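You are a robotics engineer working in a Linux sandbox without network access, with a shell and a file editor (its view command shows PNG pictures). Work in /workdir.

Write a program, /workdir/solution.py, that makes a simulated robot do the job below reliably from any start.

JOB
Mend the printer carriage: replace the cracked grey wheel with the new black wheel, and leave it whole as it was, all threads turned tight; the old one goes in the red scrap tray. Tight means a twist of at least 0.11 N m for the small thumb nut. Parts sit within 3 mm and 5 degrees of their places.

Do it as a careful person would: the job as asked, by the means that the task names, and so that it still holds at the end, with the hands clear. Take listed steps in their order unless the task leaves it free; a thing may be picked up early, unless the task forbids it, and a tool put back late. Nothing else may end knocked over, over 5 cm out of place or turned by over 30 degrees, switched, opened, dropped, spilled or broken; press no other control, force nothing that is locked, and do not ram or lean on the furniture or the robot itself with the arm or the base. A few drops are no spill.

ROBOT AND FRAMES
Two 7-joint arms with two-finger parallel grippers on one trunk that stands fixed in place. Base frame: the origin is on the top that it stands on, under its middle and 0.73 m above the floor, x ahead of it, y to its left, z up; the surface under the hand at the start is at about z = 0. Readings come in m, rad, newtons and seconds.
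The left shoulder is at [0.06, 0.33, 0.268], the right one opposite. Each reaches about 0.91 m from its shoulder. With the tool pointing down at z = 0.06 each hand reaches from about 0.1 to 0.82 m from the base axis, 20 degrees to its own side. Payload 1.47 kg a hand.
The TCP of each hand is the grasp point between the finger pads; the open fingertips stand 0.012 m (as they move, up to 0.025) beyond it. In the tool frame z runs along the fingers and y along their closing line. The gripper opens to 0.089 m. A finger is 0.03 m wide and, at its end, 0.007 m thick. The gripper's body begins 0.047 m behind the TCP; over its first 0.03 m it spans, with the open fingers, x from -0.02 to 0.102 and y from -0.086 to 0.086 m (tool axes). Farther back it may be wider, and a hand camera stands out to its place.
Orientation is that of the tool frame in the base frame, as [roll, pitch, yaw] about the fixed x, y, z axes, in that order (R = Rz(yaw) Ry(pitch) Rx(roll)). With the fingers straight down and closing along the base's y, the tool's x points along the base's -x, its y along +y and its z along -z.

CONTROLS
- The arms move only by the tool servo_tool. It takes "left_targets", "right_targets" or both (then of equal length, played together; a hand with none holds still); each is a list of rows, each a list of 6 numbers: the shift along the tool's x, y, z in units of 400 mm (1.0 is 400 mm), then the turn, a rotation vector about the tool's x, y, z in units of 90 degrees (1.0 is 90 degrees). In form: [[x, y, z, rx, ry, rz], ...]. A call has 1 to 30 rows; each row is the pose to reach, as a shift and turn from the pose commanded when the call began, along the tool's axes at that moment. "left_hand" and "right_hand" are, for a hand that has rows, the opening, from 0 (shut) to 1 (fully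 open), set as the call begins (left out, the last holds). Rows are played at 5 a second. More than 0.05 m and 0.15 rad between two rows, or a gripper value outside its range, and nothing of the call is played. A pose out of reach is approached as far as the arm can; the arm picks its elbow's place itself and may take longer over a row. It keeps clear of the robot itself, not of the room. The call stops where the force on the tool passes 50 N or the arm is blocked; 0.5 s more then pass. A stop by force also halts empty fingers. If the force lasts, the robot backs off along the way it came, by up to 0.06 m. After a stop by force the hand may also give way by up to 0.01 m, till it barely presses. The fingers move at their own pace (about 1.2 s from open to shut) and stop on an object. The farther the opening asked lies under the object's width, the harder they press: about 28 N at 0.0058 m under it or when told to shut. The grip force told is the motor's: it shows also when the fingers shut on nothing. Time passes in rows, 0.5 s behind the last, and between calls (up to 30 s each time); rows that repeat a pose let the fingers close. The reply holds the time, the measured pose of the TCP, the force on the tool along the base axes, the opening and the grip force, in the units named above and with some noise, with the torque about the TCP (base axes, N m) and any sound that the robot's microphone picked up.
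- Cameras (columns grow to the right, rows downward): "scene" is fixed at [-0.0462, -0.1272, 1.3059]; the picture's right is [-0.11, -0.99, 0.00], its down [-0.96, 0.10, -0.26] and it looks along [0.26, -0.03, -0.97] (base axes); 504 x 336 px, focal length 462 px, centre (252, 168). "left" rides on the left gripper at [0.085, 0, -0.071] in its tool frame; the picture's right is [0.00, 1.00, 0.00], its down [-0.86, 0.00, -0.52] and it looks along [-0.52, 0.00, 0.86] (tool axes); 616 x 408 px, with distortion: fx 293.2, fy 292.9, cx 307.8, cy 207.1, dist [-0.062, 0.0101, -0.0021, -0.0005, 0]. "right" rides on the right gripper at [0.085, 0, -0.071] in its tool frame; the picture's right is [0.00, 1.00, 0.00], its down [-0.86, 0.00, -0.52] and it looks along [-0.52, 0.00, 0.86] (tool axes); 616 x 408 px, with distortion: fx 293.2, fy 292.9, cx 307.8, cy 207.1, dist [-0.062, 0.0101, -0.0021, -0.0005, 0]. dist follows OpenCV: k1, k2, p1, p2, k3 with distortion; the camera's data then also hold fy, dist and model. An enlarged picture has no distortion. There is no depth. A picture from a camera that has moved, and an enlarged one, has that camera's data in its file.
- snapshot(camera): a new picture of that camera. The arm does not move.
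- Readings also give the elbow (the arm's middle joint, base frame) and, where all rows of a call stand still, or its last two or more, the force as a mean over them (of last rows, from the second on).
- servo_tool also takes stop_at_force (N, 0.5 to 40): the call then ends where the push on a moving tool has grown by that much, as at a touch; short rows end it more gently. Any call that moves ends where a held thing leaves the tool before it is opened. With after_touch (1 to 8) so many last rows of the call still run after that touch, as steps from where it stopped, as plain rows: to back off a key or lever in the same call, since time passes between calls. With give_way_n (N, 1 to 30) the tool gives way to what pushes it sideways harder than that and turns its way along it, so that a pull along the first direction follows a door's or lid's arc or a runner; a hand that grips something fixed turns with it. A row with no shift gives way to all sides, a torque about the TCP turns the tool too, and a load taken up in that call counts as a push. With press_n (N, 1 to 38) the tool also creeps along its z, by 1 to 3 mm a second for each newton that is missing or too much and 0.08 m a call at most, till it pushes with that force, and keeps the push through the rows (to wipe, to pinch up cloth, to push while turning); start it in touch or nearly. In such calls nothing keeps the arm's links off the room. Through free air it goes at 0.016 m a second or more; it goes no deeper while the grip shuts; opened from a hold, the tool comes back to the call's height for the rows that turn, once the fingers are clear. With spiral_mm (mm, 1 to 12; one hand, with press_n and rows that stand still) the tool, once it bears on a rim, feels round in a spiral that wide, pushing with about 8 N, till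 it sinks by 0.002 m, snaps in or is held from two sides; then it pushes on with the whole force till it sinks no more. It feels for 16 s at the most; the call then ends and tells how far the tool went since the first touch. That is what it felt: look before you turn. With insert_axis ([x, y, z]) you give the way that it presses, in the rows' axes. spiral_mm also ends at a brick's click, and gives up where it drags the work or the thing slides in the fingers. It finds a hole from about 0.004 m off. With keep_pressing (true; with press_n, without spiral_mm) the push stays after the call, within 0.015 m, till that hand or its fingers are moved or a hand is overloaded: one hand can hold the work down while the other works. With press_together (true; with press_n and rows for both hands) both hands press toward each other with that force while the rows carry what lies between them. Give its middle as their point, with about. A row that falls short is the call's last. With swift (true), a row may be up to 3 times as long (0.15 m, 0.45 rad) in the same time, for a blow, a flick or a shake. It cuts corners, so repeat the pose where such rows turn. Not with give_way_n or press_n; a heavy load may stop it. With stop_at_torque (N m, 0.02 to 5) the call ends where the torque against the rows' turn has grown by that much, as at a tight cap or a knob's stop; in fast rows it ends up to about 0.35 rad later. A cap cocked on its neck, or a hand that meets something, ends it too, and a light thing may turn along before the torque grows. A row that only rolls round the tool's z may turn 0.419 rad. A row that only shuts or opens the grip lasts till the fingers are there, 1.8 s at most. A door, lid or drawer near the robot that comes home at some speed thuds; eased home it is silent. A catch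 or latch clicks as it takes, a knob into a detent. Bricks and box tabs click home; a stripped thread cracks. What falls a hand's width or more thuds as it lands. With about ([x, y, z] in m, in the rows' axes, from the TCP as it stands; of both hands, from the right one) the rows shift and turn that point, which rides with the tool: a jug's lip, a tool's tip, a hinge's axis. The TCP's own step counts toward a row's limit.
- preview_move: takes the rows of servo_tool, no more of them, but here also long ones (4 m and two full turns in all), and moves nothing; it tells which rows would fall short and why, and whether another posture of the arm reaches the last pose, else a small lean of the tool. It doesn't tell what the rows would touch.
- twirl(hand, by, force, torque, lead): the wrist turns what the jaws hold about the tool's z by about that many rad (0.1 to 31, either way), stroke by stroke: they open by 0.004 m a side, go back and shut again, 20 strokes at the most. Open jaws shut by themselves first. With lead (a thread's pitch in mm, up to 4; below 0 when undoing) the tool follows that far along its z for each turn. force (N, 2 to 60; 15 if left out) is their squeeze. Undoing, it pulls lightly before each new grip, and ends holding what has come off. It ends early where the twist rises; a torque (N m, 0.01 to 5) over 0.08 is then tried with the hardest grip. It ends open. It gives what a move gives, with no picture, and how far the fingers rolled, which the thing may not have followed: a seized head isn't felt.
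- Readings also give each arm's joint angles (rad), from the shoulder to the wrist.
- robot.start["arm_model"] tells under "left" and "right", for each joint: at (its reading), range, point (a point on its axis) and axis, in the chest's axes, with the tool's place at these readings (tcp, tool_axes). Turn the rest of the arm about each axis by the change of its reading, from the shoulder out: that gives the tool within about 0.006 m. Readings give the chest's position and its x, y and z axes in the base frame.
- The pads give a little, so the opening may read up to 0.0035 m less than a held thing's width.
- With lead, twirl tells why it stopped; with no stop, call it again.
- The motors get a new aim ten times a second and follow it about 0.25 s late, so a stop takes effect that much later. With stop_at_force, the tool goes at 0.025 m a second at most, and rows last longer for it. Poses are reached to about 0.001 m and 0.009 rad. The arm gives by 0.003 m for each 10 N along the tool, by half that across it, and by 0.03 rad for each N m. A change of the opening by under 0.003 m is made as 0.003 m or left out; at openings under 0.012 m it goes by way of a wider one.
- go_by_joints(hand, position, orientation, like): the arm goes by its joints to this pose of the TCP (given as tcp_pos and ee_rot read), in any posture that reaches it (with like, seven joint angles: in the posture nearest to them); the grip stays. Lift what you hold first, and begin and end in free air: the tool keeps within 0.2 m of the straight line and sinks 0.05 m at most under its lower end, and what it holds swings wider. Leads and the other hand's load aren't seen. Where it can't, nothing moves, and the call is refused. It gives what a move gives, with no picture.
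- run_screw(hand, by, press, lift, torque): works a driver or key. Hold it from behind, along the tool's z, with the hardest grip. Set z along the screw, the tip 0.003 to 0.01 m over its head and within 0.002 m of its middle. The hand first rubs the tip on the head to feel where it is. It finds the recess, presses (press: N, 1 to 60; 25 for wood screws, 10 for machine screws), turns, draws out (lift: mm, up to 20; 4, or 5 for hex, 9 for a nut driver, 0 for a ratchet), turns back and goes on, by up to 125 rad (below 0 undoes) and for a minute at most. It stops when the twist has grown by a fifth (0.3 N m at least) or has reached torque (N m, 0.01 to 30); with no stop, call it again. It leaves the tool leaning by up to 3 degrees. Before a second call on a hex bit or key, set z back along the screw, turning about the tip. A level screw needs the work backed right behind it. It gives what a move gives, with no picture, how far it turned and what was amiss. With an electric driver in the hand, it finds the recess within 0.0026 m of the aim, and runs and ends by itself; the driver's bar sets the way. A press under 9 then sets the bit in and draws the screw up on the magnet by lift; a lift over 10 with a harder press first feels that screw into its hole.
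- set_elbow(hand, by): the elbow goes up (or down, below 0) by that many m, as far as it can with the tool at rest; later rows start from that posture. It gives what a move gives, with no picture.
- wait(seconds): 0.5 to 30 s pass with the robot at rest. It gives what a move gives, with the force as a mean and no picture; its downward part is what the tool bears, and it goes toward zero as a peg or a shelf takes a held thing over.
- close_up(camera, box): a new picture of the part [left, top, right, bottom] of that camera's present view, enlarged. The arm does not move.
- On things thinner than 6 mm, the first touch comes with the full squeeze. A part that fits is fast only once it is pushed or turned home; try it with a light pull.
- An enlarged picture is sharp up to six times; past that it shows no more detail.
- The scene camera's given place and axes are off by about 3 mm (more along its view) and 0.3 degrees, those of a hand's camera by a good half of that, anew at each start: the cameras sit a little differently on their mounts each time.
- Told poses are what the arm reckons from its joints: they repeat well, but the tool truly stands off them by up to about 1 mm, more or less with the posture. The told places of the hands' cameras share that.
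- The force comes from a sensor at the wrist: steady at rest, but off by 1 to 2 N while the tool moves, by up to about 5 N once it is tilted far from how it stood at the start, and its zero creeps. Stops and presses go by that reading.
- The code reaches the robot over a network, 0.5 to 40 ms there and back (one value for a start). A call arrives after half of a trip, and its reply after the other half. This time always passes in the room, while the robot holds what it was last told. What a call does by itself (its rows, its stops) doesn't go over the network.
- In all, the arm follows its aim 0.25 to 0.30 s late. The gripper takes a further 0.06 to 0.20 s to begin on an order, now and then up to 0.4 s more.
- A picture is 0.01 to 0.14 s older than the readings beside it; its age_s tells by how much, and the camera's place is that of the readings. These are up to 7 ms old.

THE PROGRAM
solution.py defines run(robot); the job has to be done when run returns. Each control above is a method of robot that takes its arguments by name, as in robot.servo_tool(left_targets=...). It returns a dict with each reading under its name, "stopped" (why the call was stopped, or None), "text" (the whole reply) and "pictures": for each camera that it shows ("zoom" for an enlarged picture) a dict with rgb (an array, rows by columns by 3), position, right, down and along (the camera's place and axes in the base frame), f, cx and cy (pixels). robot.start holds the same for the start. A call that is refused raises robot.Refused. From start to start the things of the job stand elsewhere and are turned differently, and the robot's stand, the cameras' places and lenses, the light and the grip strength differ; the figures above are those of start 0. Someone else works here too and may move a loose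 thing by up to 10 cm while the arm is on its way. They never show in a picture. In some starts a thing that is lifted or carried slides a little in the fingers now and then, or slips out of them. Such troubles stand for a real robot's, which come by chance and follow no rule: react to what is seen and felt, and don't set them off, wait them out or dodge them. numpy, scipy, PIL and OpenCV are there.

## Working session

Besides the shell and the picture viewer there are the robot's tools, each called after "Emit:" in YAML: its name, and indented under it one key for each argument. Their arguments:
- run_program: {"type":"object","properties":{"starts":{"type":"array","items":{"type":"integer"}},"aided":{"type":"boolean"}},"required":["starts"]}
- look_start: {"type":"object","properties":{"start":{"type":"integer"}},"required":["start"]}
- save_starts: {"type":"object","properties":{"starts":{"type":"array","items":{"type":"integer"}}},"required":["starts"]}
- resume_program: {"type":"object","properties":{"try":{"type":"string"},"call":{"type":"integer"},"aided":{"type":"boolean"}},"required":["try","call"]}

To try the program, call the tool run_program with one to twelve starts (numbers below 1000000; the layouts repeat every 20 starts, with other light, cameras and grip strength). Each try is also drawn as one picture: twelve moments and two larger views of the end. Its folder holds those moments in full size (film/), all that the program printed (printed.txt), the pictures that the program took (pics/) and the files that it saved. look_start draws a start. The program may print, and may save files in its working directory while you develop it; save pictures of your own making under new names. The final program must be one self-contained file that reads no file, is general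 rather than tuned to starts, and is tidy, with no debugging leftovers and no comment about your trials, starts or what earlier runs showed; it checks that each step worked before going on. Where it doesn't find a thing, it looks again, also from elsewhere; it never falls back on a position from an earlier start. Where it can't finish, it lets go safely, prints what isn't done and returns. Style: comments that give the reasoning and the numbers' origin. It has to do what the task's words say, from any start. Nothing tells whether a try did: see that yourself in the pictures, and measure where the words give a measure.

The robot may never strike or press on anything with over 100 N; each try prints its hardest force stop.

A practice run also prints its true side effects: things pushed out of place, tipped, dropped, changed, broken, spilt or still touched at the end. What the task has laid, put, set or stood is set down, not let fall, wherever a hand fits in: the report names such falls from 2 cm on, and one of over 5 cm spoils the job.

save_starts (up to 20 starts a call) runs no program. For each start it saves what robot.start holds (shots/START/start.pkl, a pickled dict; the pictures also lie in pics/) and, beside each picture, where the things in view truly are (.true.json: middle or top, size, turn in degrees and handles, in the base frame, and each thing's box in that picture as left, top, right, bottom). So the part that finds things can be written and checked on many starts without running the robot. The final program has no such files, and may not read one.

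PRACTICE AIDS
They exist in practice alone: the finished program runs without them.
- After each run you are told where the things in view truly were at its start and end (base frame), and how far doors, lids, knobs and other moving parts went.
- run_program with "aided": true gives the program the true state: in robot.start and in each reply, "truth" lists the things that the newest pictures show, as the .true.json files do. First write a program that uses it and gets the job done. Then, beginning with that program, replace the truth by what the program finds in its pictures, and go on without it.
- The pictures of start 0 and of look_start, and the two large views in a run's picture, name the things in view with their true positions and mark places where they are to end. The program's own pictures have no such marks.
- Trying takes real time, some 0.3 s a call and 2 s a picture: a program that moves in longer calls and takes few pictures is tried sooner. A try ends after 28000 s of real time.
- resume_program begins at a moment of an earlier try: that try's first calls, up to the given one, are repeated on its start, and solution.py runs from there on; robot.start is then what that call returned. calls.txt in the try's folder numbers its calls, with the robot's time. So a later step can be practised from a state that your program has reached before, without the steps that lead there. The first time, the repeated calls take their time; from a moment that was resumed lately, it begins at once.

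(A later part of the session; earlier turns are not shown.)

Emit:
run_program:
  starts: [44,46,51,52,53,55,59,54]
  aided: true

```text
start 44: the program ran to its end; ended at 1152 s after 620 calls; force stops 0; side effects: none; picture: runs/031_start44/film.png
truly, at the start (base frame, m): print head middle [0.25, -0.293, 0.044], turned -17.0 degrees; black wheel middle [0.293, 0.001, 0.005], turned 81.0 degrees; black wheel middle [0.232, -0.254, 0.059], turned -17.0 degrees; black wheel middle [0.286, -0.271, 0.059], turned -17.0 degrees; back plate middle [0.253, -0.283, 0.07], turned -17.0 degrees; small thumb nut middle [0.246, -0.304, 0.084], turned -17.0 degrees; small thumb nut middle [0.232, -0.254, 0.084], turned -17.0 degrees; small thumb nut middle [0.286, -0.271, 0.084], turned -17.0 degrees; cracked grey wheel middle [0.246, -0.304, 0.059], turned -17.0 degrees; red scrap tray top [0.405, -0.102, 0.004], turned -127.0 degrees; leaflet middle [0.59, -0.139, 0.133], turned -90.0 degrees; red scrap tray middle [0.405, -0.102, 0.012], turned -127.0 degrees; brown flat box left back ear middle [0.395, -0.588, 0.002], turned to 0.0 degrees (shut 90.0, open 0.0); brown flat box left side middle [0.283, -0.588, 0.002], turned to 0.0 degrees (shut 90.0, open 0.0); brown flat box left lid wing middle [0.506, -0.598, 0.002], turned to 0.0 degrees (shut 90.0, open 0.0); brown flat box back wall middle [0.395, -0.7, 0.002], turned to -0.0 degrees (shut 90.0, open 0.0)
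truly, at the end (base frame, m): print head middle [0.248, -0.296, 0.044], turned -16.0 degrees; black wheel middle [0.245, -0.306, 0.059], turned 21.0 degrees; black wheel middle [0.23, -0.258, 0.059], turned -16.0 degrees; black wheel middle [0.284, -0.272, 0.059], turned -15.0 degrees; back plate middle [0.251, -0.286, 0.07], turned -15.0 degrees; small thumb nut middle [0.245, -0.306, 0.084], turned 115.0 degrees; small thumb nut middle [0.229, -0.257, 0.084], turned -101.0 degrees; small thumb nut middle [0.283, -0.273, 0.084], turned -174.0 degrees; cracked grey wheel middle [0.407, -0.103, 0.009], turned 13.0 degrees; red scrap tray top [0.405, -0.102, 0.004], turned -127.0 degrees; corner post middle [0.305, 0.36, 0.035], turned 0.0 degrees; mold base middle [0.37, 0.53, 0.049], turned -90.0 degrees; top frame middle [0.23, 0.53, 0.016], turned -90.0 degrees; corner post middle [0.24, 0.36, 0.035], turned 90.0 degrees; brown flat box left side middle [0.283, -0.588, 0.002], turned to 0.0 degrees (shut 90.0, open 0.0); leaflet middle [0.589, 0.53, 0.133], turned -90.0 degrees
truly, parts that move: brown flat box left back ear turns from 90 (shut) to 0 (open) degrees: 0 at the start, 0 to 0 on the way, 0 at the end; brown flat box left side turns from 90 (shut) to 0 (open) degrees: 0 at the start, 0 to 0 on the way, 0 at the end; brown flat box left lid wing turns from 90 (shut) to 0 (open) degrees: 0 at the start, 0 to 0 on the way, 0 at the end; brown flat box back wall turns from 90 (shut) to 0 (open) degrees: -0 at the start, -0 to -0 on the way, -0 at the end; brown flat box left front ear turns from 90 (shut) to 0 (open) degrees: -0 at the start, -0 to -0 on the way, -0 at the end
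The new wheel is on, the nuts are tight, and the old wheel is in the tray.
calls 620 clock 1152.1 real 3084

start 46: the program ran to its end; ended at 136 s after 109 calls; force stops 0; side effects: none; picture: runs/031_start46/film.png
truly, at the start (base frame, m): print head middle [0.343, -0.162, 0.044], turned -107.0 degrees; black wheel middle [0.382, -0.145, 0.059], turned -107.0 degrees; black wheel middle [0.365, -0.198, 0.059], turned -107.0 degrees; back plate middle [0.353, -0.165, 0.07], turned -107.0 degrees; small thumb nut middle [0.332, -0.159, 0.084], turned -107.0 degrees; small thumb nut middle [0.382, -0.145, 0.084], turned -107.0 degrees; small thumb nut middle [0.365, -0.198, 0.084], turned -107.0 degrees; cracked grey wheel middle [0.332, -0.159, 0.059], turned -107.0 degrees; red scrap tray top [0.3, -0.31, 0.004], turned -90.0 degrees; leaflet middle [0.537, -0.102, 0.133], turned -95.0 degrees; red scrap tray middle [0.3, -0.31, 0.012], turned -90.0 degrees; brown flat box left side middle [0.283, -0.588, 0.002], turned to 0.0 degrees (shut 90.0, open 0.0); brown flat box left back ear middle [0.395, -0.588, 0.002], turned to 0.0 degrees (shut 90.0, open 0.0); resin bishop middle [0.445, 0.27, 0.028], turned -180.0 degrees; resin pawn middle [0.37, 0.27, 0.022], turned -180.0 degrees; brown flat box left lid wing middle [0.506, -0.598, 0.002], turned to 0.0 degrees (shut 90.0, open 0.0)
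truly, at the end (base frame, m): print head middle [0.293, -0.111, 0.044], turned -107.0 degrees; black wheel middle [0.12, -0.191, 0.005], turned -140.0 degrees; black wheel middle [0.332, -0.093, 0.059], turned -107.0 degrees; black wheel middle [0.315, -0.147, 0.059], turned -107.0 degrees; back plate middle [0.303, -0.114, 0.07], turned -107.0 degrees; small thumb nut middle [0.282, -0.107, 0.084], turned -107.0 degrees; small thumb nut middle [0.332, -0.093, 0.084], turned -107.0 degrees; small thumb nut middle [0.315, -0.147, 0.084], turned -107.0 degrees; cracked grey wheel middle [0.282, -0.107, 0.059], turned -107.0 degrees; red scrap tray top [0.3, -0.31, 0.004], turned -90.0 degrees; leaflet middle [0.537, -0.102, 0.133], turned -95.0 degrees; red scrap tray middle [0.3, -0.31, 0.012], turned -90.0 degrees; corner post middle [0.305, 0.36, 0.035], turned 0.0 degrees; mold base middle [0.37, 0.53, 0.049], turned -90.0 degrees; top frame middle [0.23, 0.53, 0.016], turned -90.0 degrees; corner post middle [0.24, 0.36, 0.035], turned 90.0 degrees
truly, parts that move: brown flat box left side turns from 90 (shut) to 0 (open) degrees: 0 at the start, 0 to 0 on the way, 0 at the end; brown flat box left back ear turns from 90 (shut) to 0 (open) degrees: 0 at the start, 0 to 0 on the way, 0 at the end; brown flat box left lid wing turns from 90 (shut) to 0 (open) degrees: 0 at the start, 0 to 0 on the way, 0 at the end; brown flat box back wall turns from 90 (shut) to 0 (open) degrees: -0 at the start, -0 to -0 on the way, -0 at the end; brown flat box left front ear turns from 90 (shut) to 0 (open) degrees: -0 at the start, -0 to -0 on the way, -0 at the end
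Mishap: the right arm can't get out of the way.
Mishap: the right hand can't get at the carriage.
Mishap: the right arm can't get out of the way.
Mishap: the right hand can't get at the carriage.
Mishap: the right arm can't get out of the way.
Mishap: the right arm can't get out of the way.
Mishap: the right hand can't get at the carriage.
Mishap: the right arm can't get out of the way.
Mishap: the right hand can't get at the carriage.
Not done: break the nuts loose; take off the thumb nut 1; take off the thumb nut 2; take off the thumb nut 3; take off the back plate; tell the cracked wheel from the others; scrap the cracked wheel; put on the black wheel; put on the back plate; put on the thumb nut 1; put on the thumb nut 2; put on the thumb nut 3; turn the nuts tight; put the carriage back in its place; see that the cracked wheel is in the tray.
calls 109 clock 136.1 real 243

start 51: the program ran to its end; ended at 775 s after 478 calls; force stops 0; side effects: pc cover is still touched; picture: runs/031_start51/film.png
truly, at the start (base frame, m): print head middle [0.158, 0.003, 0.044], turned -90.0 degrees; black wheel middle [0.27, -0.062, 0.005], turned -33.0 degrees; black wheel middle [0.19, 0.031, 0.059], turned -90.0 degrees; black wheel middle [0.19, -0.025, 0.059], turned -90.0 degrees; back plate middle [0.168, 0.003, 0.07], turned -90.0 degrees; small thumb nut middle [0.147, 0.003, 0.084], turned -90.0 degrees; small thumb nut middle [0.19, 0.031, 0.084], turned -90.0 degrees; small thumb nut middle [0.19, -0.025, 0.084], turned -90.0 degrees; cracked grey wheel middle [0.147, 0.003, 0.059], turned -90.0 degrees; red scrap tray top [0.26, -0.145, 0.004], turned -93.0 degrees; leaflet middle [0.524, -0.094, 0.133], turned -86.0 degrees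; red scrap tray middle [0.26, -0.145, 0.012], turned -93.0 degrees; resin pawn middle [0.37, 0.27, 0.022], turned 180.0 degrees; corner post middle [0.305, 0.295, 0.035], turned -90.0 degrees; resin bishop middle [0.445, 0.27, 0.028], turned 180.0 degrees; corner post middle [0.24, 0.295, 0.035], turned -90.0 degrees
truly, at the end (base frame, m): print head middle [0.204, 0.002, 0.044], turned -94.0 degrees; black wheel middle [0.193, 0.003, 0.059], turned -63.0 degrees; black wheel middle [0.238, 0.028, 0.059], turned -94.0 degrees; black wheel middle [0.233, -0.028, 0.059], turned -94.0 degrees; back plate middle [0.214, 0.001, 0.119], turned -94.0 degrees; small thumb nut middle [0.3, 0.102, 0.007], turned 63.0 degrees; small thumb nut middle [0.341, 0.042, 0.007], turned 72.0 degrees; small thumb nut middle [0.287, -0.037, 0.007], turned 90.0 degrees; cracked grey wheel middle [0.26, -0.144, 0.009], turned -106.0 degrees; red scrap tray top [0.26, -0.145, 0.004], turned -93.0 degrees; red scrap tray middle [0.26, -0.145, 0.012], turned -93.0 degrees; leaflet middle [0.524, -0.094, 0.133], turned -86.0 degrees; resin pawn middle [0.37, 0.27, 0.022], turned 180.0 degrees; corner post middle [0.305, 0.36, 0.035], turned 0.0 degrees; mold base middle [0.37, 0.53, 0.049], turned -90.0 degrees; top frame middle [0.23, 0.53, 0.016], turned -90.0 degrees
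truly, parts that move: brown flat box left side turns from 90 (shut) to 0 (open) degrees: 0 at the start, 0 to 0 on the way, 0 at the end; brown flat box left back ear turns from 90 (shut) to 0 (open) degrees: 0 at the start, 0 to 0 on the way, 0 at the end; brown flat box left front ear turns from 90 (shut) to 0 (open) degrees: -0 at the start, -0 to -0 on the way, -0 at the end; brown flat box left lid wing turns from 90 (shut) to 0 (open) degrees: 0 at the start, 0 to 0 on the way, 0 at the end
Mishap: the thumb nut 3 slipped out of the fingers.
Mishap: the black wheel doesn't go over its stud.
Mishap: the back plate isn't down on its seat.
olution.py", line 2321, in g
    r=f(self,*a,**k)
  File "solution.py", line 1749, in pick_up
    if not poses():
           ~~~~~^^
  File "solution.py", line 1747, in poses
    return self.grasps(arm, thing, thing.pose, sides, style)
           ~~~~~~~~~~~^^^^^^^^^^^^^^^^^^^^^^^^^^^^^^^^^^^^^^
  File "solution.py", line 1729, in grasps
    skip = [thing, self.carriage] if pose[2] > 0.04 else [thing]
                                     ~~~~^^^
TypeError: 'NoneType' object is not subscriptable

calls 478 clock 775.3 real 1793

start 52: the program ran to its end; ended at 1244 s after 681 calls; force stops 0; side effects: none; picture: runs/031_start52/film.png
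truly, at the start (base frame, m): print head middle [0.377, -0.087, 0.044], turned -57.0 degrees; black wheel middle [0.21, -0.248, 0.005], turned -174.0 degrees; black wheel middle [0.389, -0.046, 0.059], turned -57.0 degrees; black wheel middle [0.419, -0.093, 0.059], turned -57.0 degrees; back plate middle [0.386, -0.081, 0.07], turned -57.0 degrees; small thumb nut middle [0.368, -0.093, 0.084], turned -57.0 degrees; small thumb nut middle [0.389, -0.046, 0.084], turned -57.0 degrees; small thumb nut middle [0.419, -0.093, 0.084], turned -57.0 degrees; cracked grey wheel middle [0.368, -0.093, 0.059], turned -57.0 degrees; red scrap tray top [0.31, -0.269, 0.004], turned 146.0 degrees; resin bishop middle [0.445, 0.17, 0.028], turned 180.0 degrees; red scrap tray middle [0.31, -0.269, 0.012], turned 146.0 degrees; resin pawn middle [0.37, 0.17, 0.022], turned 180.0 degrees; leaflet middle [0.582, -0.363, 0.133], turned -83.0 degrees; resin rook middle [0.425, 0.245, 0.025], turned 180.0 degrees
truly, at the end (base frame, m): print head middle [0.377, -0.085, 0.044], turned -57.0 degrees; black wheel middle [0.368, -0.091, 0.059], turned -52.0 degrees; black wheel middle [0.388, -0.045, 0.059], turned -57.0 degrees; black wheel middle [0.419, -0.091, 0.059], turned -57.0 degrees; back plate middle [0.385, -0.08, 0.07], turned -57.0 degrees; small thumb nut middle [0.368, -0.091, 0.084], turned 1.0 degrees; small thumb nut middle [0.389, -0.044, 0.084], turned 85.0 degrees; small thumb nut middle [0.419, -0.091, 0.084], turned 47.0 degrees; cracked grey wheel middle [0.309, -0.269, 0.009], turned -70.0 degrees; red scrap tray top [0.31, -0.269, 0.004], turned 146.0 degrees; mold base middle [0.37, 0.43, 0.049], turned -90.0 degrees; top frame middle [0.23, 0.43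, 0.016], turned -90.0 degrees; leaflet middle [0.589, 0.43, 0.133], turned -90.0 degrees; leaflet middle [0.582, -0.363, 0.133], turned -83.0 degrees; corner post middle [0.305, 0.26, 0.035], turned 0.0 degrees; corner post middle [0.24, 0.26, 0.035], turned 90.0 degrees
truly, parts that move: brown flat box left side turns from 90 (shut) to 0 (open) degrees: 0 at the start, 0 to 0 on the way, 0 at the end; brown flat box left back ear turns from 90 (shut) to 0 (open) degrees: 0 at the start, 0 to 0 on the way, 0 at the end; brown flat box left front ear turns from 90 (shut) to 0 (open) degrees: -0 at the start, -0 to -0 on the way, -0 at the end
Mishap: the back plate isn't down on its seat.
Mishap: the fingers didn't shut on the thumb nut 2.
The new wheel is on, the nuts are tight, and the old wheel is in the tray.
calls 681 clock 1243.7 real 3211

start 53: the program ran to its end; ended at 1306 s after 691 calls; force stops 0; side effects: none; picture: runs/031_start53/film.png
truly, at the start (base frame, m): print head middle [0.226, -0.066, 0.044], turned -46.0 degrees; black wheel middle [0.225, -0.365, 0.005], turned 159.0 degrees; black wheel middle [0.229, -0.024, 0.059], turned -46.0 degrees; spacer middle [0.268, -0.064, 0.05], turned -46.0 degrees; black wheel middle [0.268, -0.064, 0.059], turned -46.0 degrees; back plate middle [0.233, -0.059, 0.07], turned -46.0 degrees; small thumb nut middle [0.218, -0.074, 0.084], turned -46.0 degrees; small thumb nut middle [0.229, -0.024, 0.084], turned -46.0 degrees; small thumb nut middle [0.268, -0.064, 0.084], turned -46.0 degrees; cracked grey wheel middle [0.218, -0.074, 0.059], turned -46.0 degrees; red scrap tray top [0.306, -0.24, 0.004], turned -9.0 degrees; resin bishop middle [0.395, 0.17, 0.028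], turned 180.0 degrees; resin pawn middle [0.32, 0.17, 0.022], turned 180.0 degrees; leaflet middle [0.51, -0.3, 0.133], turned -77.0 degrees; red scrap tray middle [0.306, -0.24, 0.012], turned -9.0 degrees; corner post middle [0.255, 0.195, 0.035], turned -90.0 degrees
truly, at the end (base frame, m): print head middle [0.226, -0.065, 0.044], turned -46.0 degrees; black wheel middle [0.217, -0.073, 0.059], turned 150.0 degrees; black wheel middle [0.229, -0.023, 0.059], turned -46.0 degrees; black wheel middle [0.268, -0.063, 0.059], turned -46.0 degrees; back plate middle [0.233, -0.058, 0.07], turned -47.0 degrees; small thumb nut middle [0.218, -0.072, 0.084], turned 60.0 degrees; small thumb nut middle [0.229, -0.022, 0.084], turned -83.0 degrees; small thumb nut middle [0.268, -0.062, 0.084], turned 171.0 degrees; cracked grey wheel middle [0.305, -0.241, 0.009], turned -38.0 degrees; red scrap tray top [0.306, -0.24, 0.004], turned -9.0 degrees; leaflet middle [0.539, 0.43, 0.133], turned -90.0 degrees; mold base middle [0.32, 0.43, 0.049], turned -90.0 degrees; leaflet middle [0.51, -0.3, 0.133], turned -77.0 degrees; top frame middle [0.18, 0.43, 0.016], turned -90.0 degrees; corner post middle [0.255, 0.26, 0.035], turned 0.0 degrees; resin rook middle [0.375, 0.245, 0.025], turned 180.0 degrees
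truly, parts that move: brown flat box left back ear turns from 90 (shut) to 0 (open) degrees: 0 at the start, 0 to 0 on the way, 0 at the end; brown flat box left side turns from 90 (shut) to 0 (open) degrees: 0 at the start, 0 to 0 on the way, 0 at the end; brown flat box left lid wing turns from 90 (shut) to 0 (open) degrees: 0 at the start, 0 to 0 on the way, 0 at the end; brown flat box left front ear turns from 90 (shut) to 0 (open) degrees: -0 at the start, -0 to -0 on the way, -0 at the end
The new wheel is on, the nuts are tight, and the old wheel is in the tray.
calls 691 clock 1305.8 real 3538

start 55: the program ran to its end; ended at 1170 s after 653 calls; force stops 0; side effects: none; picture: runs/031_start55/film.png
truly, at the start (base frame, m): print head middle [0.306, -0.154, 0.044], turned -104.0 degrees; black wheel middle [0.346, -0.001, 0.005], turned -94.0 degrees; black wheel middle [0.344, -0.135, 0.059], turned -104.0 degrees; spacer middle [0.33, -0.189, 0.05], turned -104.0 degrees; black wheel middle [0.33, -0.189, 0.059], turned -104.0 degrees; back plate middle [0.316, -0.157, 0.07], turned -104.0 degrees; small thumb nut middle [0.295, -0.152, 0.084], turned -104.0 degrees; small thumb nut middle [0.344, -0.135, 0.084], turned -104.0 degrees; small thumb nut middle [0.33, -0.189, 0.084], turned -104.0 degrees; cracked grey wheel middle [0.295, -0.152, 0.059], turned -104.0 degrees; red scrap tray top [0.133, -0.149, 0.004], turned 105.0 degrees; leaflet middle [0.545, -0.161, 0.133], turned -91.0 degrees; brown flat box left lid wing middle [0.456, -0.598, 0.002], turned to 0.0 degrees (shut 90.0, open 0.0); brown flat box left back ear middle [0.345, -0.588, 0.002], turned to 0.0 degrees (shut 90.0, open 0.0); brown flat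 box lid middle [0.452, -0.7, 0.002], turned to 0.0 degrees (shut 90.0, open 0.0); brown flat box left side middle [0.233, -0.588, 0.002], turned to 0.0 degrees (shut 90.0, open 0.0)
truly, at the end (base frame, m): print head middle [0.305, -0.154, 0.044], turned -105.0 degrees; black wheel middle [0.294, -0.151, 0.059], turned -121.0 degrees; black wheel middle [0.343, -0.135, 0.059], turned -105.0 degrees; black wheel middle [0.328, -0.189, 0.059], turned -105.0 degrees; back plate middle [0.315, -0.157, 0.07], turned -105.0 degrees; small thumb nut middle [0.294, -0.151, 0.084], turned 20.0 degrees; small thumb nut middle [0.343, -0.135, 0.084], turned -147.0 degrees; small thumb nut middle [0.329, -0.189, 0.084], turned -10.0 degrees; cracked grey wheel middle [0.132, -0.152, 0.009], turned -138.0 degrees; red scrap tray top [0.133, -0.149, 0.004], turned 105.0 degrees; leaflet middle [0.539, 0.53, 0.133], turned -90.0 degrees; mold base middle [0.32, 0.53, 0.049], turned -90.0 degrees; corner post middle [0.255, 0.36, 0.035], turned 0.0 degrees; brown flat box left back ear middle [0.345, -0.588, 0.002], turned to 0.0 degrees (shut 90.0, open 0.0); resin rook middle [0.375, 0.345, 0.025], turned 180.0 degrees; corner post middle [0.19, 0.36, 0.035], turned 90.0 degrees
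truly, parts that move: brown flat box left lid wing turns from 90 (shut) to 0 (open) degrees: 0 at the start, 0 to 0 on the way, 0 at the end; brown flat box left back ear turns from 90 (shut) to 0 (open) degrees: 0 at the start, 0 to 0 on the way, 0 at the end; brown flat box lid turns from 90 (shut) to 0 (open) degrees: 0 at the start, 0 to 0 on the way, 0 at the end; brown flat box left side turns from 90 (shut) to 0 (open) degrees: 0 at the start, 0 to 0 on the way, 0 at the end; brown flat box back wall turns from 90 (shut) to 0 (open) degrees: -0 at the start, -0 to -0 on the way, -0 at the end; brown flat box left front ear turns from 90 (shut) to 0 (open) degrees: -0 at the start, -0 to -0 on the way, -0 at the end
The new wheel is on, the nuts are tight, and the old wheel is in the tray.
calls 653 clock 1170.0 real 3211

start 59: the program ran to its end; ended at 1329 s after 783 calls; force stops 0; side effects: none; picture: runs/031_start59/film.png
truly, at the start (base frame, m): print head middle [0.298, -0.235, 0.044], turned -98.0 degrees; spacer middle [0.287, -0.234, 0.05], turned -98.0 degrees; black wheel middle [0.38, -0.173, 0.005], turned -35.0 degrees; black wheel middle [0.333, -0.212, 0.059], turned -98.0 degrees; black wheel middle [0.326, -0.267, 0.059], turned -98.0 degrees; back plate middle [0.308, -0.237, 0.07], turned -98.0 degrees; small thumb nut middle [0.287, -0.234, 0.084], turned -97.0 degrees; small thumb nut middle [0.333, -0.212, 0.084], turned -97.0 degrees; small thumb nut middle [0.326, -0.267, 0.084], turned -97.0 degrees; cracked grey wheel middle [0.287, -0.234, 0.059], turned -98.0 degrees; red scrap tray top [0.3, -0.36, 0.004], turned -90.0 degrees; leaflet middle [0.539, -0.132, 0.133], turned -86.0 degrees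; brown flat box left back ear middle [0.395, -0.638, 0.002], turned to 0.0 degrees (shut 90.0, open 0.0); brown flat box left side middle [0.283, -0.638, 0.002], turned to 0.0 degrees (shut 90.0, open 0.0); red scrap tray middle [0.3, -0.36, 0.012], turned -90.0 degrees; brown flat box left lid wing middle [0.506, -0.648, 0.002], turned to 0.0 degrees (shut 90.0, open 0.0)
truly, at the end (base frame, m): print head middle [0.3, -0.234, 0.044], turned -98.0 degrees; spacer middle [0.289, -0.233, 0.05], turned -99.0 degrees; black wheel middle [0.289, -0.233, 0.059], turned 165.0 degrees; black wheel middle [0.335, -0.211, 0.059], turned -98.0 degrees; black wheel middle [0.328, -0.266, 0.059], turned -98.0 degrees; back plate middle [0.31, -0.235, 0.07], turned -97.0 degrees; small thumb nut middle [0.289, -0.233, 0.084], turned 17.0 degrees; small thumb nut middle [0.335, -0.211, 0.084], turned 102.0 degrees; small thumb nut middle [0.328, -0.266, 0.084], turned 37.0 degrees; cracked grey wheel middle [0.299, -0.361, 0.009], turned -105.0 degrees; red scrap tray top [0.3, -0.36, 0.004], turned -90.0 degrees; mold base middle [0.37, 0.48, 0.049], turned -90.0 degrees; top frame middle [0.23, 0.48, 0.016], turned -90.0 degrees; corner post middle [0.305, 0.31, 0.035], turned 0.0 degrees; leaflet middle [0.589, 0.48, 0.133], turned -90.0 degrees; red scrap tray middle [0.3, -0.36, 0.012], turned -90.0 degrees
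truly, parts that move: brown flat box left back ear turns from 90 (shut) to 0 (open) degrees: 0 at the start, 0 to 0 on the way, 0 at the end; brown flat box left side turns from 90 (shut) to 0 (open) degrees: 0 at the start, 0 to 0 on the way, 0 at the end; brown flat box left lid wing turns from 90 (shut) to 0 (open) degrees: 0 at the start, 0 to 0 on the way, 0 at the end; brown flat box left front ear turns from 90 (shut) to 0 (open) degrees: -0 at the start, -0 to -0 on the way, -0 at the end
Mishap: the thumb nut 3 slipped out of the fingers.
Mishap: the black wheel doesn't go over its stud.
Mishap: the black wheel doesn't go over its stud.
Mishap: the fingers didn't shut on the thumb nut 1.
The new wheel is on, the nuts are tight, and the old wheel is in the tray.
calls 783 clock 1328.5 real 3256

start 54: the program ran to its end; ended at 1217 s after 670 calls; force stops 0; side effects: none; picture: runs/031_start54/film.png
truly, at the start (base frame, m): print head middle [0.135, -0.117, 0.044], turned -90.0 degrees; black wheel middle [0.331, -0.233, 0.005], turned 70.0 degrees; black wheel middle [0.167, -0.089, 0.059], turned -90.0 degrees; back plate middle [0.146, -0.117, 0.07], turned -90.0 degrees; small thumb nut middle [0.124, -0.117, 0.084], turned -90.0 degrees; small thumb nut middle [0.167, -0.089, 0.084], turned -90.0 degrees; small thumb nut middle [0.167, -0.145, 0.084], turned -90.0 degrees; cracked grey wheel middle [0.124, -0.117, 0.059], turned -90.0 degrees; red scrap tray top [0.369, -0.141, 0.004], turned -97.0 degrees; red scrap tray middle [0.369, -0.141, 0.012], turned -97.0 degrees; leaflet middle [0.559, -0.252, 0.133], turned -94.0 degrees; resin pawn middle [0.37, 0.17, 0.022], turned -180.0 degrees; resin bishop middle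 [0.445, 0.17, 0.028], turned -180.0 degrees; corner post middle [0.305, 0.195, 0.035], turned -90.0 degrees; corner post middle [0.24, 0.195, 0.035], turned -90.0 degrees; resin rook middle [0.425, 0.245, 0.025], turned -180.0 degrees
truly, at the end (base frame, m): print head middle [0.138, -0.113, 0.044], turned -90.0 degrees; black wheel middle [0.127, -0.113, 0.059], turned 89.0 degrees; black wheel middle [0.17, -0.085, 0.059], turned -90.0 degrees; black wheel middle [0.17, -0.141, 0.059], turned -90.0 degrees; back plate middle [0.148, -0.113, 0.07], turned -90.0 degrees; small thumb nut middle [0.127, -0.113, 0.084], turned 83.0 degrees; small thumb nut middle [0.17, -0.085, 0.084], turned 134.0 degrees; small thumb nut middle [0.17, -0.141, 0.084], turned 162.0 degrees; cracked grey wheel middle [0.369, -0.142, 0.009], turned -63.0 degrees; red scrap tray top [0.369, -0.141, 0.004], turned -97.0 degrees; mold base middle [0.37, 0.43, 0.049], turned -90.0 degrees; top frame middle [0.23, 0.43, 0.016], turned -90.0 degrees; leaflet middle [0.589, 0.43, 0.133], turned -90.0 degrees; corner post middle [0.305, 0.26, 0.035], turned 0.0 degrees; corner post middle [0.24, 0.26, 0.035], turned 90.0 degrees; brown flat box left side middle [0.283, -0.688, 0.002], turned to 0.0 degrees (shut 90.0, open 0.0)
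truly, parts that move: brown flat box left back ear turns from 90 (shut) to 0 (open) degrees: 0 at the start, 0 to 0 on the way, 0 at the end; brown flat box left side turns from 90 (shut) to 0 (open) degrees: 0 at the start, 0 to 0 on the way, 0 at the end
Mishap: the black wheel doesn't go over its stud.
The new wheel is on, the nuts are tight, and the old wheel is in the tray.
calls 670 clock 1216.8 real 3455
```

```bash
cd /workdir; cat dev/lg.py | head -30; python dev/lg.py 031 46 -v -t 2>&1 | cut -c1-170 | sed -n '1,400p' | grep -v 'fit ' | sed -n '20,130p'
```

```text
"""lg.py run start [from to] [-v]: compact log view"""
import sys,glob,re
a=[x for x in sys.argv[1:] if not x.startswith('-')]; fl=''.join(x for x in sys.argv[1:] if x.startswith('-'))
f=glob.glob(f'/workdir/runs/{int(a[0]):03d}_start{a[1]}/log.txt')[0]
lo,hi=(int(a[2]),int(a[3])) if len(a)>2 else (0,10**9)
for l in open(f):
    m=re.match(r'(\d+) (\d+) (\d+)\|( *)(.*)',l)
    if not m: print(l.rstrip()); continue
    n,t,r,ind,x=m.groups()
    if not lo<=int(n)<=hi or x.startswith('~'): continue
    if 'v' not in fl and not (len(ind)<=1 and x.startswith('>') or x.startswith(('!!','shade','plans','calib'))): continue
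    if 'j' not in fl: x=x.split('|J')[0]
    if 't' not in fl and x.startswith('@'): continue
    if 'v' in fl and x.startswith(('> see ','= (','> come_down','> approach','> find ')) and 'a' not in fl: continue
    print(n if 'v' in fl else f'{n} {t} {r}',x[:230])
18 @ snap l he 343,-162,44/-107 wh 120,-191,5/-140 wh 382,-145,59/-107 wh 365,-198,59/-107 pl 353,-165,70/-107 nu 332,-159,84/-107 nu 382,-145,84/-107 nu 365,-198,84/-107
19 # se l n=2 P 330.2,40.5,360.7 90 F 0.1,0.2,0.0 T 0.0 w 0.0887  
20 @ snap l he 343,-162,44/-107 wh 120,-191,5/-140 wh 382,-145,59/-107 wh 365,-198,59/-107 pl 353,-165,70/-107 nu 332,-159,84/-107 nu 382,-145,84/-107 nu 365,-198,84/-107
21 # go l  P 331.1,488.7,360.6 90 F 0.2,0.0,0.2 T 0.0 w 0.0887  
22 # se r n=1 P 329.8,-489.6,359.6 -90 F -0.1,0.2,0.0 T 0.01 w 0.0887  
23 @ snap r he 343,-162,44/-107 wh 120,-191,5/-140 wh 382,-145,59/-107 wh 365,-198,59/-107 pl 353,-165,70/-107 nu 332,-159,84/-107 nu 382,-145,84/-107 nu 365,-198,84/-107
24 # se r n=2 P 330.1,-425.9,359.8 -90 F 0.0,0.0,0.0 T 0.01 w 0.0887  
25 @ snap r he 343,-162,44/-107 wh 120,-191,5/-140 wh 382,-145,59/-107 wh 365,-198,59/-107 pl 353,-165,70/-107 nu 332,-159,84/-107 nu 382,-145,84/-107 nu 365,-198,84/-107
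26 # se r n=2 P 330.0,-361.2,359.8 -90 F 0.6,0.2,-0.1 T 0.01 w 0.0887  
27 @ snap r he 343,-162,44/-107 wh 120,-191,5/-140 wh 382,-145,59/-107 wh 365,-198,59/-107 pl 353,-165,70/-107 nu 332,-159,84/-107 nu 382,-145,84/-107 nu 365,-198,84/-107
28 # se r n=2 P 329.8,-297.0,360.3 -90 F -0.1,0.2,0.1 T 0.01 w 0.0887  
29 @ snap r he 343,-162,44/-107 wh 120,-191,5/-140 wh 382,-145,59/-107 wh 365,-198,59/-107 pl 353,-165,70/-107 nu 332,-159,84/-107 nu 382,-145,84/-107 nu 365,-198,84/-107
30 # se r n=2 P 329.5,-232.4,360.1 -90 F -0.1,0.0,-0.1 T 0.01 w 0.0887  
31 @ snap r he 343,-162,44/-107 wh 120,-191,5/-140 wh 382,-145,59/-107 wh 365,-198,59/-107 pl 353,-165,70/-107 nu 332,-159,84/-107 nu 382,-145,84/-107 nu 365,-198,84/-107
32 # se r n=2 P 329.3,-168.5,360.5 -90 F 0.0,-0.1,-0.1 T 0.01 w 0.0887  
33 @ snap r he 343,-162,44/-107 wh 120,-191,5/-140 wh 382,-145,59/-107 wh 365,-198,59/-107 pl 353,-165,70/-107 nu 332,-159,84/-107 nu 382,-145,84/-107 nu 365,-198,84/-107
34 # se r n=2 P 329.8,-104.3,361.0 -90 F 0.1,-0.1,0.2 T 0.01 w 0.0887  
35 @ snap r he 343,-162,44/-107 wh 120,-191,5/-140 wh 382,-145,59/-107 wh 365,-198,59/-107 pl 353,-165,70/-107 nu 332,-159,84/-107 nu 382,-145,84/-107 nu 365,-198,84/-107
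36 # se r n=2 P 329.8,-40.5,360.5 -90 F 0.2,0.2,0.1 T 0.0 w 0.0887  
37 @ snap r he 343,-162,44/-107 wh 120,-191,5/-140 wh 382,-145,59/-107 wh 365,-198,59/-107 pl 353,-165,70/-107 nu 332,-159,84/-107 nu 382,-145,84/-107 nu 365,-198,84/-107
37 > try_places  carriage <16>
37 > inspect  carriage [ 0.333 -0.161  0.     0.     0.     4.468]
38 # se r hand=1.0 n=4 P 333.1,-161.8,360.2 -75 F 0.0,0.1,0.0 T 0.0 w 0.0887  
39 # se r hand=1.0 n=5 P 333.1,-161.3,200.2 -75 F -0.1,-0.1,-0.2 T 0.01 w 0.0887  
40 @ clos r he 343,-162,44/-107 wh 120,-191,5/-140 wh 382,-145,59/-107 wh 365,-198,59/-107 pl 353,-165,70/-107 nu 332,-159,84/-107 nu 382,-145,84/-107 nu 365,-198,84/-107
41 @ snap r he 343,-162,44/-107 wh 120,-191,5/-140 wh 382,-145,59/-107 wh 365,-198,59/-107 pl 353,-165,70/-107 nu 332,-159,84/-107 nu 382,-145,84/-107 nu 365,-198,84/-107
41 > try_places  scrap tray <16>
41 > inspect  scrap tray [ 0.301  -0.309   0.      0.      0.      1.6755]
42 # se r hand=1.0 n=5 P 301.2,-309.1,199.8 -75 F 0.0,0.4,0.1 T 0.01 w 0.0887  
43 @ snap r he 343,-162,44/-107 wh 120,-191,5/-140 wh 382,-145,59/-107 wh 365,-198,59/-107 pl 353,-165,70/-107 nu 332,-159,84/-107 nu 382,-145,84/-107 nu 365,-198,84/-107
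44 @ snap r he 343,-162,44/-107 wh 120,-191,5/-140 wh 382,-145,59/-107 wh 365,-198,59/-107 pl 353,-165,70/-107 nu 332,-159,84/-107 nu 382,-145,84/-107 nu 365,-198,84/-107
44 > try_places  black wheel <16>
44 > inspect  black wheel [ 0.123 -0.191  0.     0.     0.     0.   ]
45 # se r hand=1.0 n=9 P 171.5,-203.9,200.1 -15 F 0.0,-0.1,0.0 T 0.01 w 0.0887  
46 @ clos r he 343,-162,44/-107 wh 120,-191,5/-140 wh 382,-145,59/-107 wh 365,-198,59/-107 pl 353,-165,70/-107 nu 332,-159,84/-107 nu 382,-145,84/-107 nu 365,-198,84/-107
47 @ snap r he 343,-162,44/-107 wh 120,-191,5/-140 wh 382,-145,59/-107 wh 365,-198,59/-107 pl 353,-165,70/-107 nu 332,-159,84/-107 nu 382,-145,84/-107 nu 365,-198,84/-107
47 > loosen 
47 > hold  0.0700
48 # se r hand=0.997 n=5 P 324.0,-165.5,199.8 0 F -0.1,0.0,-0.2 T 0.01 w 0.0887  
49 # se r hand=0.997 n=1 P 323.7,-165.7,169.5 0 F -0.4,0.4,-0.2 T 0.01 w 0.0887  
50 @ clos r he 343,-162,44/-107 wh 120,-191,5/-140 wh 382,-145,59/-107 wh 365,-198,59/-107 pl 353,-165,70/-107 nu 332,-159,84/-107 nu 382,-145,84/-107 nu 365,-198,84/-107
50 plans [ 0.332 -0.159  0.     0.     0.     4.409] [('r', 1, 42, 9, ''), ('r', 1, 42, 9, ''), ('r', 1, 42, 9, ''), ('l', 2, 48, 4, ''), ('l', 2, 48, 4, ''), ('l', 2, 48
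50 > make_room 
50 > carry_to  . .
50 > shift  right ([-0.006   0.      0.0555], <yaw 90 z [ 0.  0. -1.]>) <9>
51 # se r hand=1.0 n=3 P 324.2,-155.8,170.6 -18 F -0.1,0.1,-0.1 T 0.01 w 0.0887  
52 @ clos r he 343,-162,44/-107 wh 120,-191,5/-140 wh 382,-145,59/-107 wh 365,-198,59/-107 pl 353,-165,70/-107 nu 332,-159,84/-107 nu 382,-145,84/-107 nu 365,-198,84/-107
53 # se r n=1 P 338.8,-160.8,170.5 -17 F -0.2,0.1,0.0 T 0.0 w 0.0887  
54 # se r force=8 n=2 P 337.6,-160.8,115.3 -17 F -0.1,0.0,0.0 T 0.01 w 0.0887  
55 # se r force=8 n=2 P 337.5,-160.8,59.5 -18 F 0.0,0.3,0.1 T 0.01 w 0.0887  
56 # se r force=8 n=1 P 338.0,-160.1,56.0 -17 F -0.2,0.2,0.0 T 0.01 w 0.0887  
56 > grab  carriage [ 0.3322 -0.1588  0.      0.      0.      4.4085]
57 # se r hand=0.831 n=1 P 337.7,-160.4,56.0 -17 F -0.4,-0.2,0.2 T 0.02 w 0.08  
58 # se r force=8 n=9 P 287.2,-110.7,60.4 -17 F 0.0,0.0,-5.1 T 0.01 w 0.08  
58 > let_go 
59 # se r force=4.0 n=7 P 287.1,-110.8,56.3 -17 F 0.1,0.1,-5.2 T 0.01 w 0.08 stopped in row 6 (right hand): the force on the tool changed by as much as was asked; the com
60 # se r hand=1.0 n=1 P 287.1,-110.7,56.4 -17 F -0.1,0.1,-1.2 T 0.01 w 0.0887  
61 # se r n=1 P 287.4,-111.1,76.3 -17 F 0.1,0.0,-0.2 T 0.01 w 0.0887  
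62 # se r n=3 P 287.5,-110.7,145.6 -17 F -0.1,0.1,-0.1 T 0.0 w 0.0887  
63 # se r hand=0.997 n=1 P 287.2,-110.4,170.8 -17 F -0.2,0.0,0.0 T 0.0 w 0.0887  
64 # se r hand=0.997 n=3 P 271.8,-116.0,169.8 0 F -0.2,0.2,-0.2 T 0.0 w 0.0887  
65 @ clos r he 293,-111,44/-107 wh 120,-191,5/-140 wh 332,-93,59/-107 wh 315,-147,59/-107 pl 303,-114,70/-107 nu 282,-107,84/-107 nu 332,-93,84/-107 nu 315,-147,84/-107 G
65 = True
65 plans [ 0.282 -0.108  0.     0.     0.    -1.877] [('l', 1, 42, 8, 'R'), ('r', 0, 42, 10, 'R'), ('r', 0, 42, 10, 'R'), ('r', 0, 42, 10, 'R'), ('l', 1, 42, 8, 'R'), ('r
66 # go r  P 271.7,-116.1,200.1 0 F 0.1,0.2,0.0 T 0.0 w 0.0887  
67 # go r  P 331.0,-488.6,360.2 -90 F 0.0,-0.1,0.0 T 0.0 w 0.0887  
67 > calibrate 
68 # go l  P 273.4,-113.3,360.4 0 F 0.1,0.1,0.2 T -0.01 w 0.0887  
69 # se l hand=0.997 n=1 P 272.7,-113.8,360.0 0 F 0.1,0.1,0.0 T 0.0 w 0.0887  
70 # se l hand=0.997 n=6 P 273.4,-113.9,170.3 0 F -0.3,0.1,0.1 T -0.01 w 0.0887  
71 @ clos l he 293,-111,44/-107 wh 120,-191,5/-140 wh 332,-93,59/-107 wh 315,-147,59/-107 pl 303,-114,70/-107 nu 282,-107,84/-107 nu 332,-93,84/-107 nu 315,-147,84/-107 G
72 # se l hand=1.0 n=2 P 272.3,-114.6,210.1 0 F -0.2,0.1,0.0 T -0.01 w 0.0887  
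73 # se l hand=1.0 n=10 P 278.8,-180.3,209.3 71 F -0.5,0.0,0.0 T -0.01 w 0.0887  
74 @ clos l he 293,-111,44/-107 wh 120,-191,5/-140 wh 332,-93,59/-107 wh 315,-147,59/-107 pl 303,-114,70/-107 nu 282,-107,84/-107 nu 332,-93,84/-107 nu 315,-147,84/-107 G
75 # se l hand=1.0 n=3 P 302.1,-113.5,209.6 71 F -0.2,0.0,-0.1 T -0.01 w 0.0887  
76 # se l hand=1.0 n=2 P 302.8,-114.6,149.4 71 F -0.2,0.4,-0.5 T -0.01 w 0.0887  
77 @ clos l he 293,-111,44/-107 wh 120,-191,5/-140 wh 332,-93,59/-107 wh 315,-147,59/-107 pl 303,-114,70/-107 nu 282,-107,84/-107 nu 332,-93,84/-107 nu 315,-147,84/-107 G
78 # se l hand=1.0 n=12 P 301.6,-114.4,150.1 -13 F 0.0,0.3,-0.1 T -0.01 w 0.0887  
79 @ clos l he 293,-111,44/-107 wh 120,-191,5/-140 wh 332,-93,59/-107 wh 315,-147,59/-107 pl 303,-114,70/-107 nu 282,-107,84/-107 nu 332,-93,84/-107 nu 315,-147,84/-107 G
80 # se l hand=1.0 n=14 P 302.1,-113.9,149.8 -115 F -0.2,0.0,-0.1 T -0.01 w 0.0887  
81 @ clos l he 293,-111,44/-107 wh 120,-191,5/-140 wh 332,-93,59/-107 wh 315,-147,59/-107 pl 303,-114,70/-107 nu 282,-107,84/-107 nu 332,-93,84/-107 nu 315,-147,84/-107 G
82 # se l hand=1.0 n=12 P 302.3,-113.8,150.2 161 F -0.1,0.1,-0.2 T -0.01 w 0.0887  
83 @ clos l he 293,-111,44/-107 wh 120,-191,5/-140 wh 332,-93,59/-107 wh 315,-147,59/-107 pl 303,-114,70/-107 nu 282,-107,84/-107 nu 332,-93,84/-107 nu 315,-147,84/-107 G
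84 # se l hand=1.0 n=2 P 301.7,-114.0,209.9 161 F -0.3,0.4,0.1 T -0.01 w 0.0887  
85 # se l hand=1.0 n=2 P 369.5,-136.8,210.0 161 F -0.7,-0.1,0.5 T -0.01 w 0.0887  
86 @ clos l he 293,-111,44/-107 wh 120,-191,5/-140 wh 332,-93,59/-107 wh 315,-147,59/-107 pl 303,-114,70/-107 nu 282,-107,84/-107 nu 332,-93,84/-107 nu 315,-147,84/-107 G
86 calib [ 0.22 -0.22 -0.69 -1.62  2.52  2.09] [ 0.2823 -0.1073 -0.0003 -0.0005 -0.0055 -1.8771]
87 @ clos l he 293,-111,44/-107 wh 120,-191,5/-140 wh 332,-93,59/-107 wh 315,-147,59/-107 pl 303,-114,70/-107 nu 282,-107,84/-107 nu 332,-93,84/-107 nu 315,-147,84/-107 G
88 # se r hand=1.0 n=1 P 330.5,-489.5,360.2 -90 F 0.0,-0.1,-0.2 T 0.01 w 0.0887  
89 # go l  P 368.4,-137.0,330.3 161 F 0.2,0.3,-0.3 T -0.01 w 0.0887  
90 # go l  P 330.4,490.3,359.5 90 F -0.4,0.2,-0.2 T -0.01 w 0.0887  
91 # go r  P 238.2,-93.8,199.9 162 F 0.0,0.5,-0.1 T -0.06 w 0.0887  
92 > calibrate 
93 # se r hand=0.997 n=7 P 329.0,-128.7,200.3 150 F 0.1,0.0,0.0 T 0.0 w 0.0887  
94 # se r hand=0.997 n=1 P 327.7,-129.0,169.1 150 F -0.2,-0.4,-0.1 T 0.0 w 0.0887  
95 @ clos r he 293,-111,44/-107 wh 120,-191,5/-140 wh 332,-93,59/-107 wh 315,-147,59/-107 pl 303,-114,70/-107 nu 282,-107,84/-107 nu 332,-93,84/-107 nu 315,-147,84/-107 G
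96 # se r hand=1.0 n=2 P 328.2,-128.3,210.7 150 F 0.3,0.3,0.0 T 0.0 w 0.0887  
97 # se r hand=1.0 n=2 P 365.4,-148.8,209.7 152 F 0.1,-0.1,0.1 T 0.01 w 0.0887  
98 @ clos r he 293,-111,44/-107 wh 120,-191,5/-140 wh 332,-93,59/-107 wh 315,-147,59/-107 pl 303,-114,70/-107 nu 282,-107,84/-107 nu 332,-93,84/-107 nu 315,-147,84/-107 G
99 # se r hand=1.0 n=3 P 302.2,-115.5,209.7 152 F 0.1,0.2,0.1 T 0.01 w 0.0887  
100 # se r hand=1.0 n=2 P 303.1,-115.2,150.1 152 F -0.4,-0.3,-0.1 T 0.0 w 0.0887  
101 @ clos r he 293,-111,44/-107 wh 120,-191,5/-140 wh 332,-93,59/-107 wh 315,-147,59/-107 pl 303,-114,70/-107 nu 282,-107,84/-107 nu 332,-93,84/-107 nu 315,-147,84/-107 
102 # se r hand=1.0 n=12 P 303.5,-115.5,149.9 67 F -0.1,0.0,0.0 T 0.01 w 0.0887  
103 @ clos r he 293,-111,44/-107 wh 120,-191,5/-140 wh 332,-93,59/-107 wh 315,-147,59/-107 pl 303,-114,70/-107 nu 282,-107,84/-107 nu 332,-93,84/-107 nu 315,-147,84/-107 
104 # se r hand=1.0 n=14 P 303.4,-115.0,150.2 -34 F 0.2,-0.1,-0.1 T 0.0 w 0.0887  
105 @ clos r he 293,-111,44/-107 wh 120,-191,5/-140 wh 332,-93,59/-107 wh 315,-147,59/-107 pl 303,-114,70/-107 nu 282,-107,84/-107 nu 332,-93,84/-107 nu 315,-147,84/-107 
105 calib [ 0.28  0.76  1.75 -0.7  -1.24 -5.2 ] [ 0.2827 -0.107   0.0002  0.0042 -0.0039 -1.8701]
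106 @ clos r he 293,-111,44/-107 wh 120,-191,5/-140 wh 332,-93,59/-107 wh 315,-147,59/-107 pl 303,-114,70/-107 nu 282,-107,84/-107 nu 332,-93,84/-107 nu 315,-147,84/-107 
107 # se l hand=1.0 n=1 P 330.3,490.4,359.5 90 F -0.5,0.1,-0.2 T -0.01 w 0.0887  
107 > calibrate 
108 # se l hand=1.0 n=1 P 330.3,490.4,359.5 90 F -0.5,0.1,-0.2 T -0.01 w 0.0887  
```

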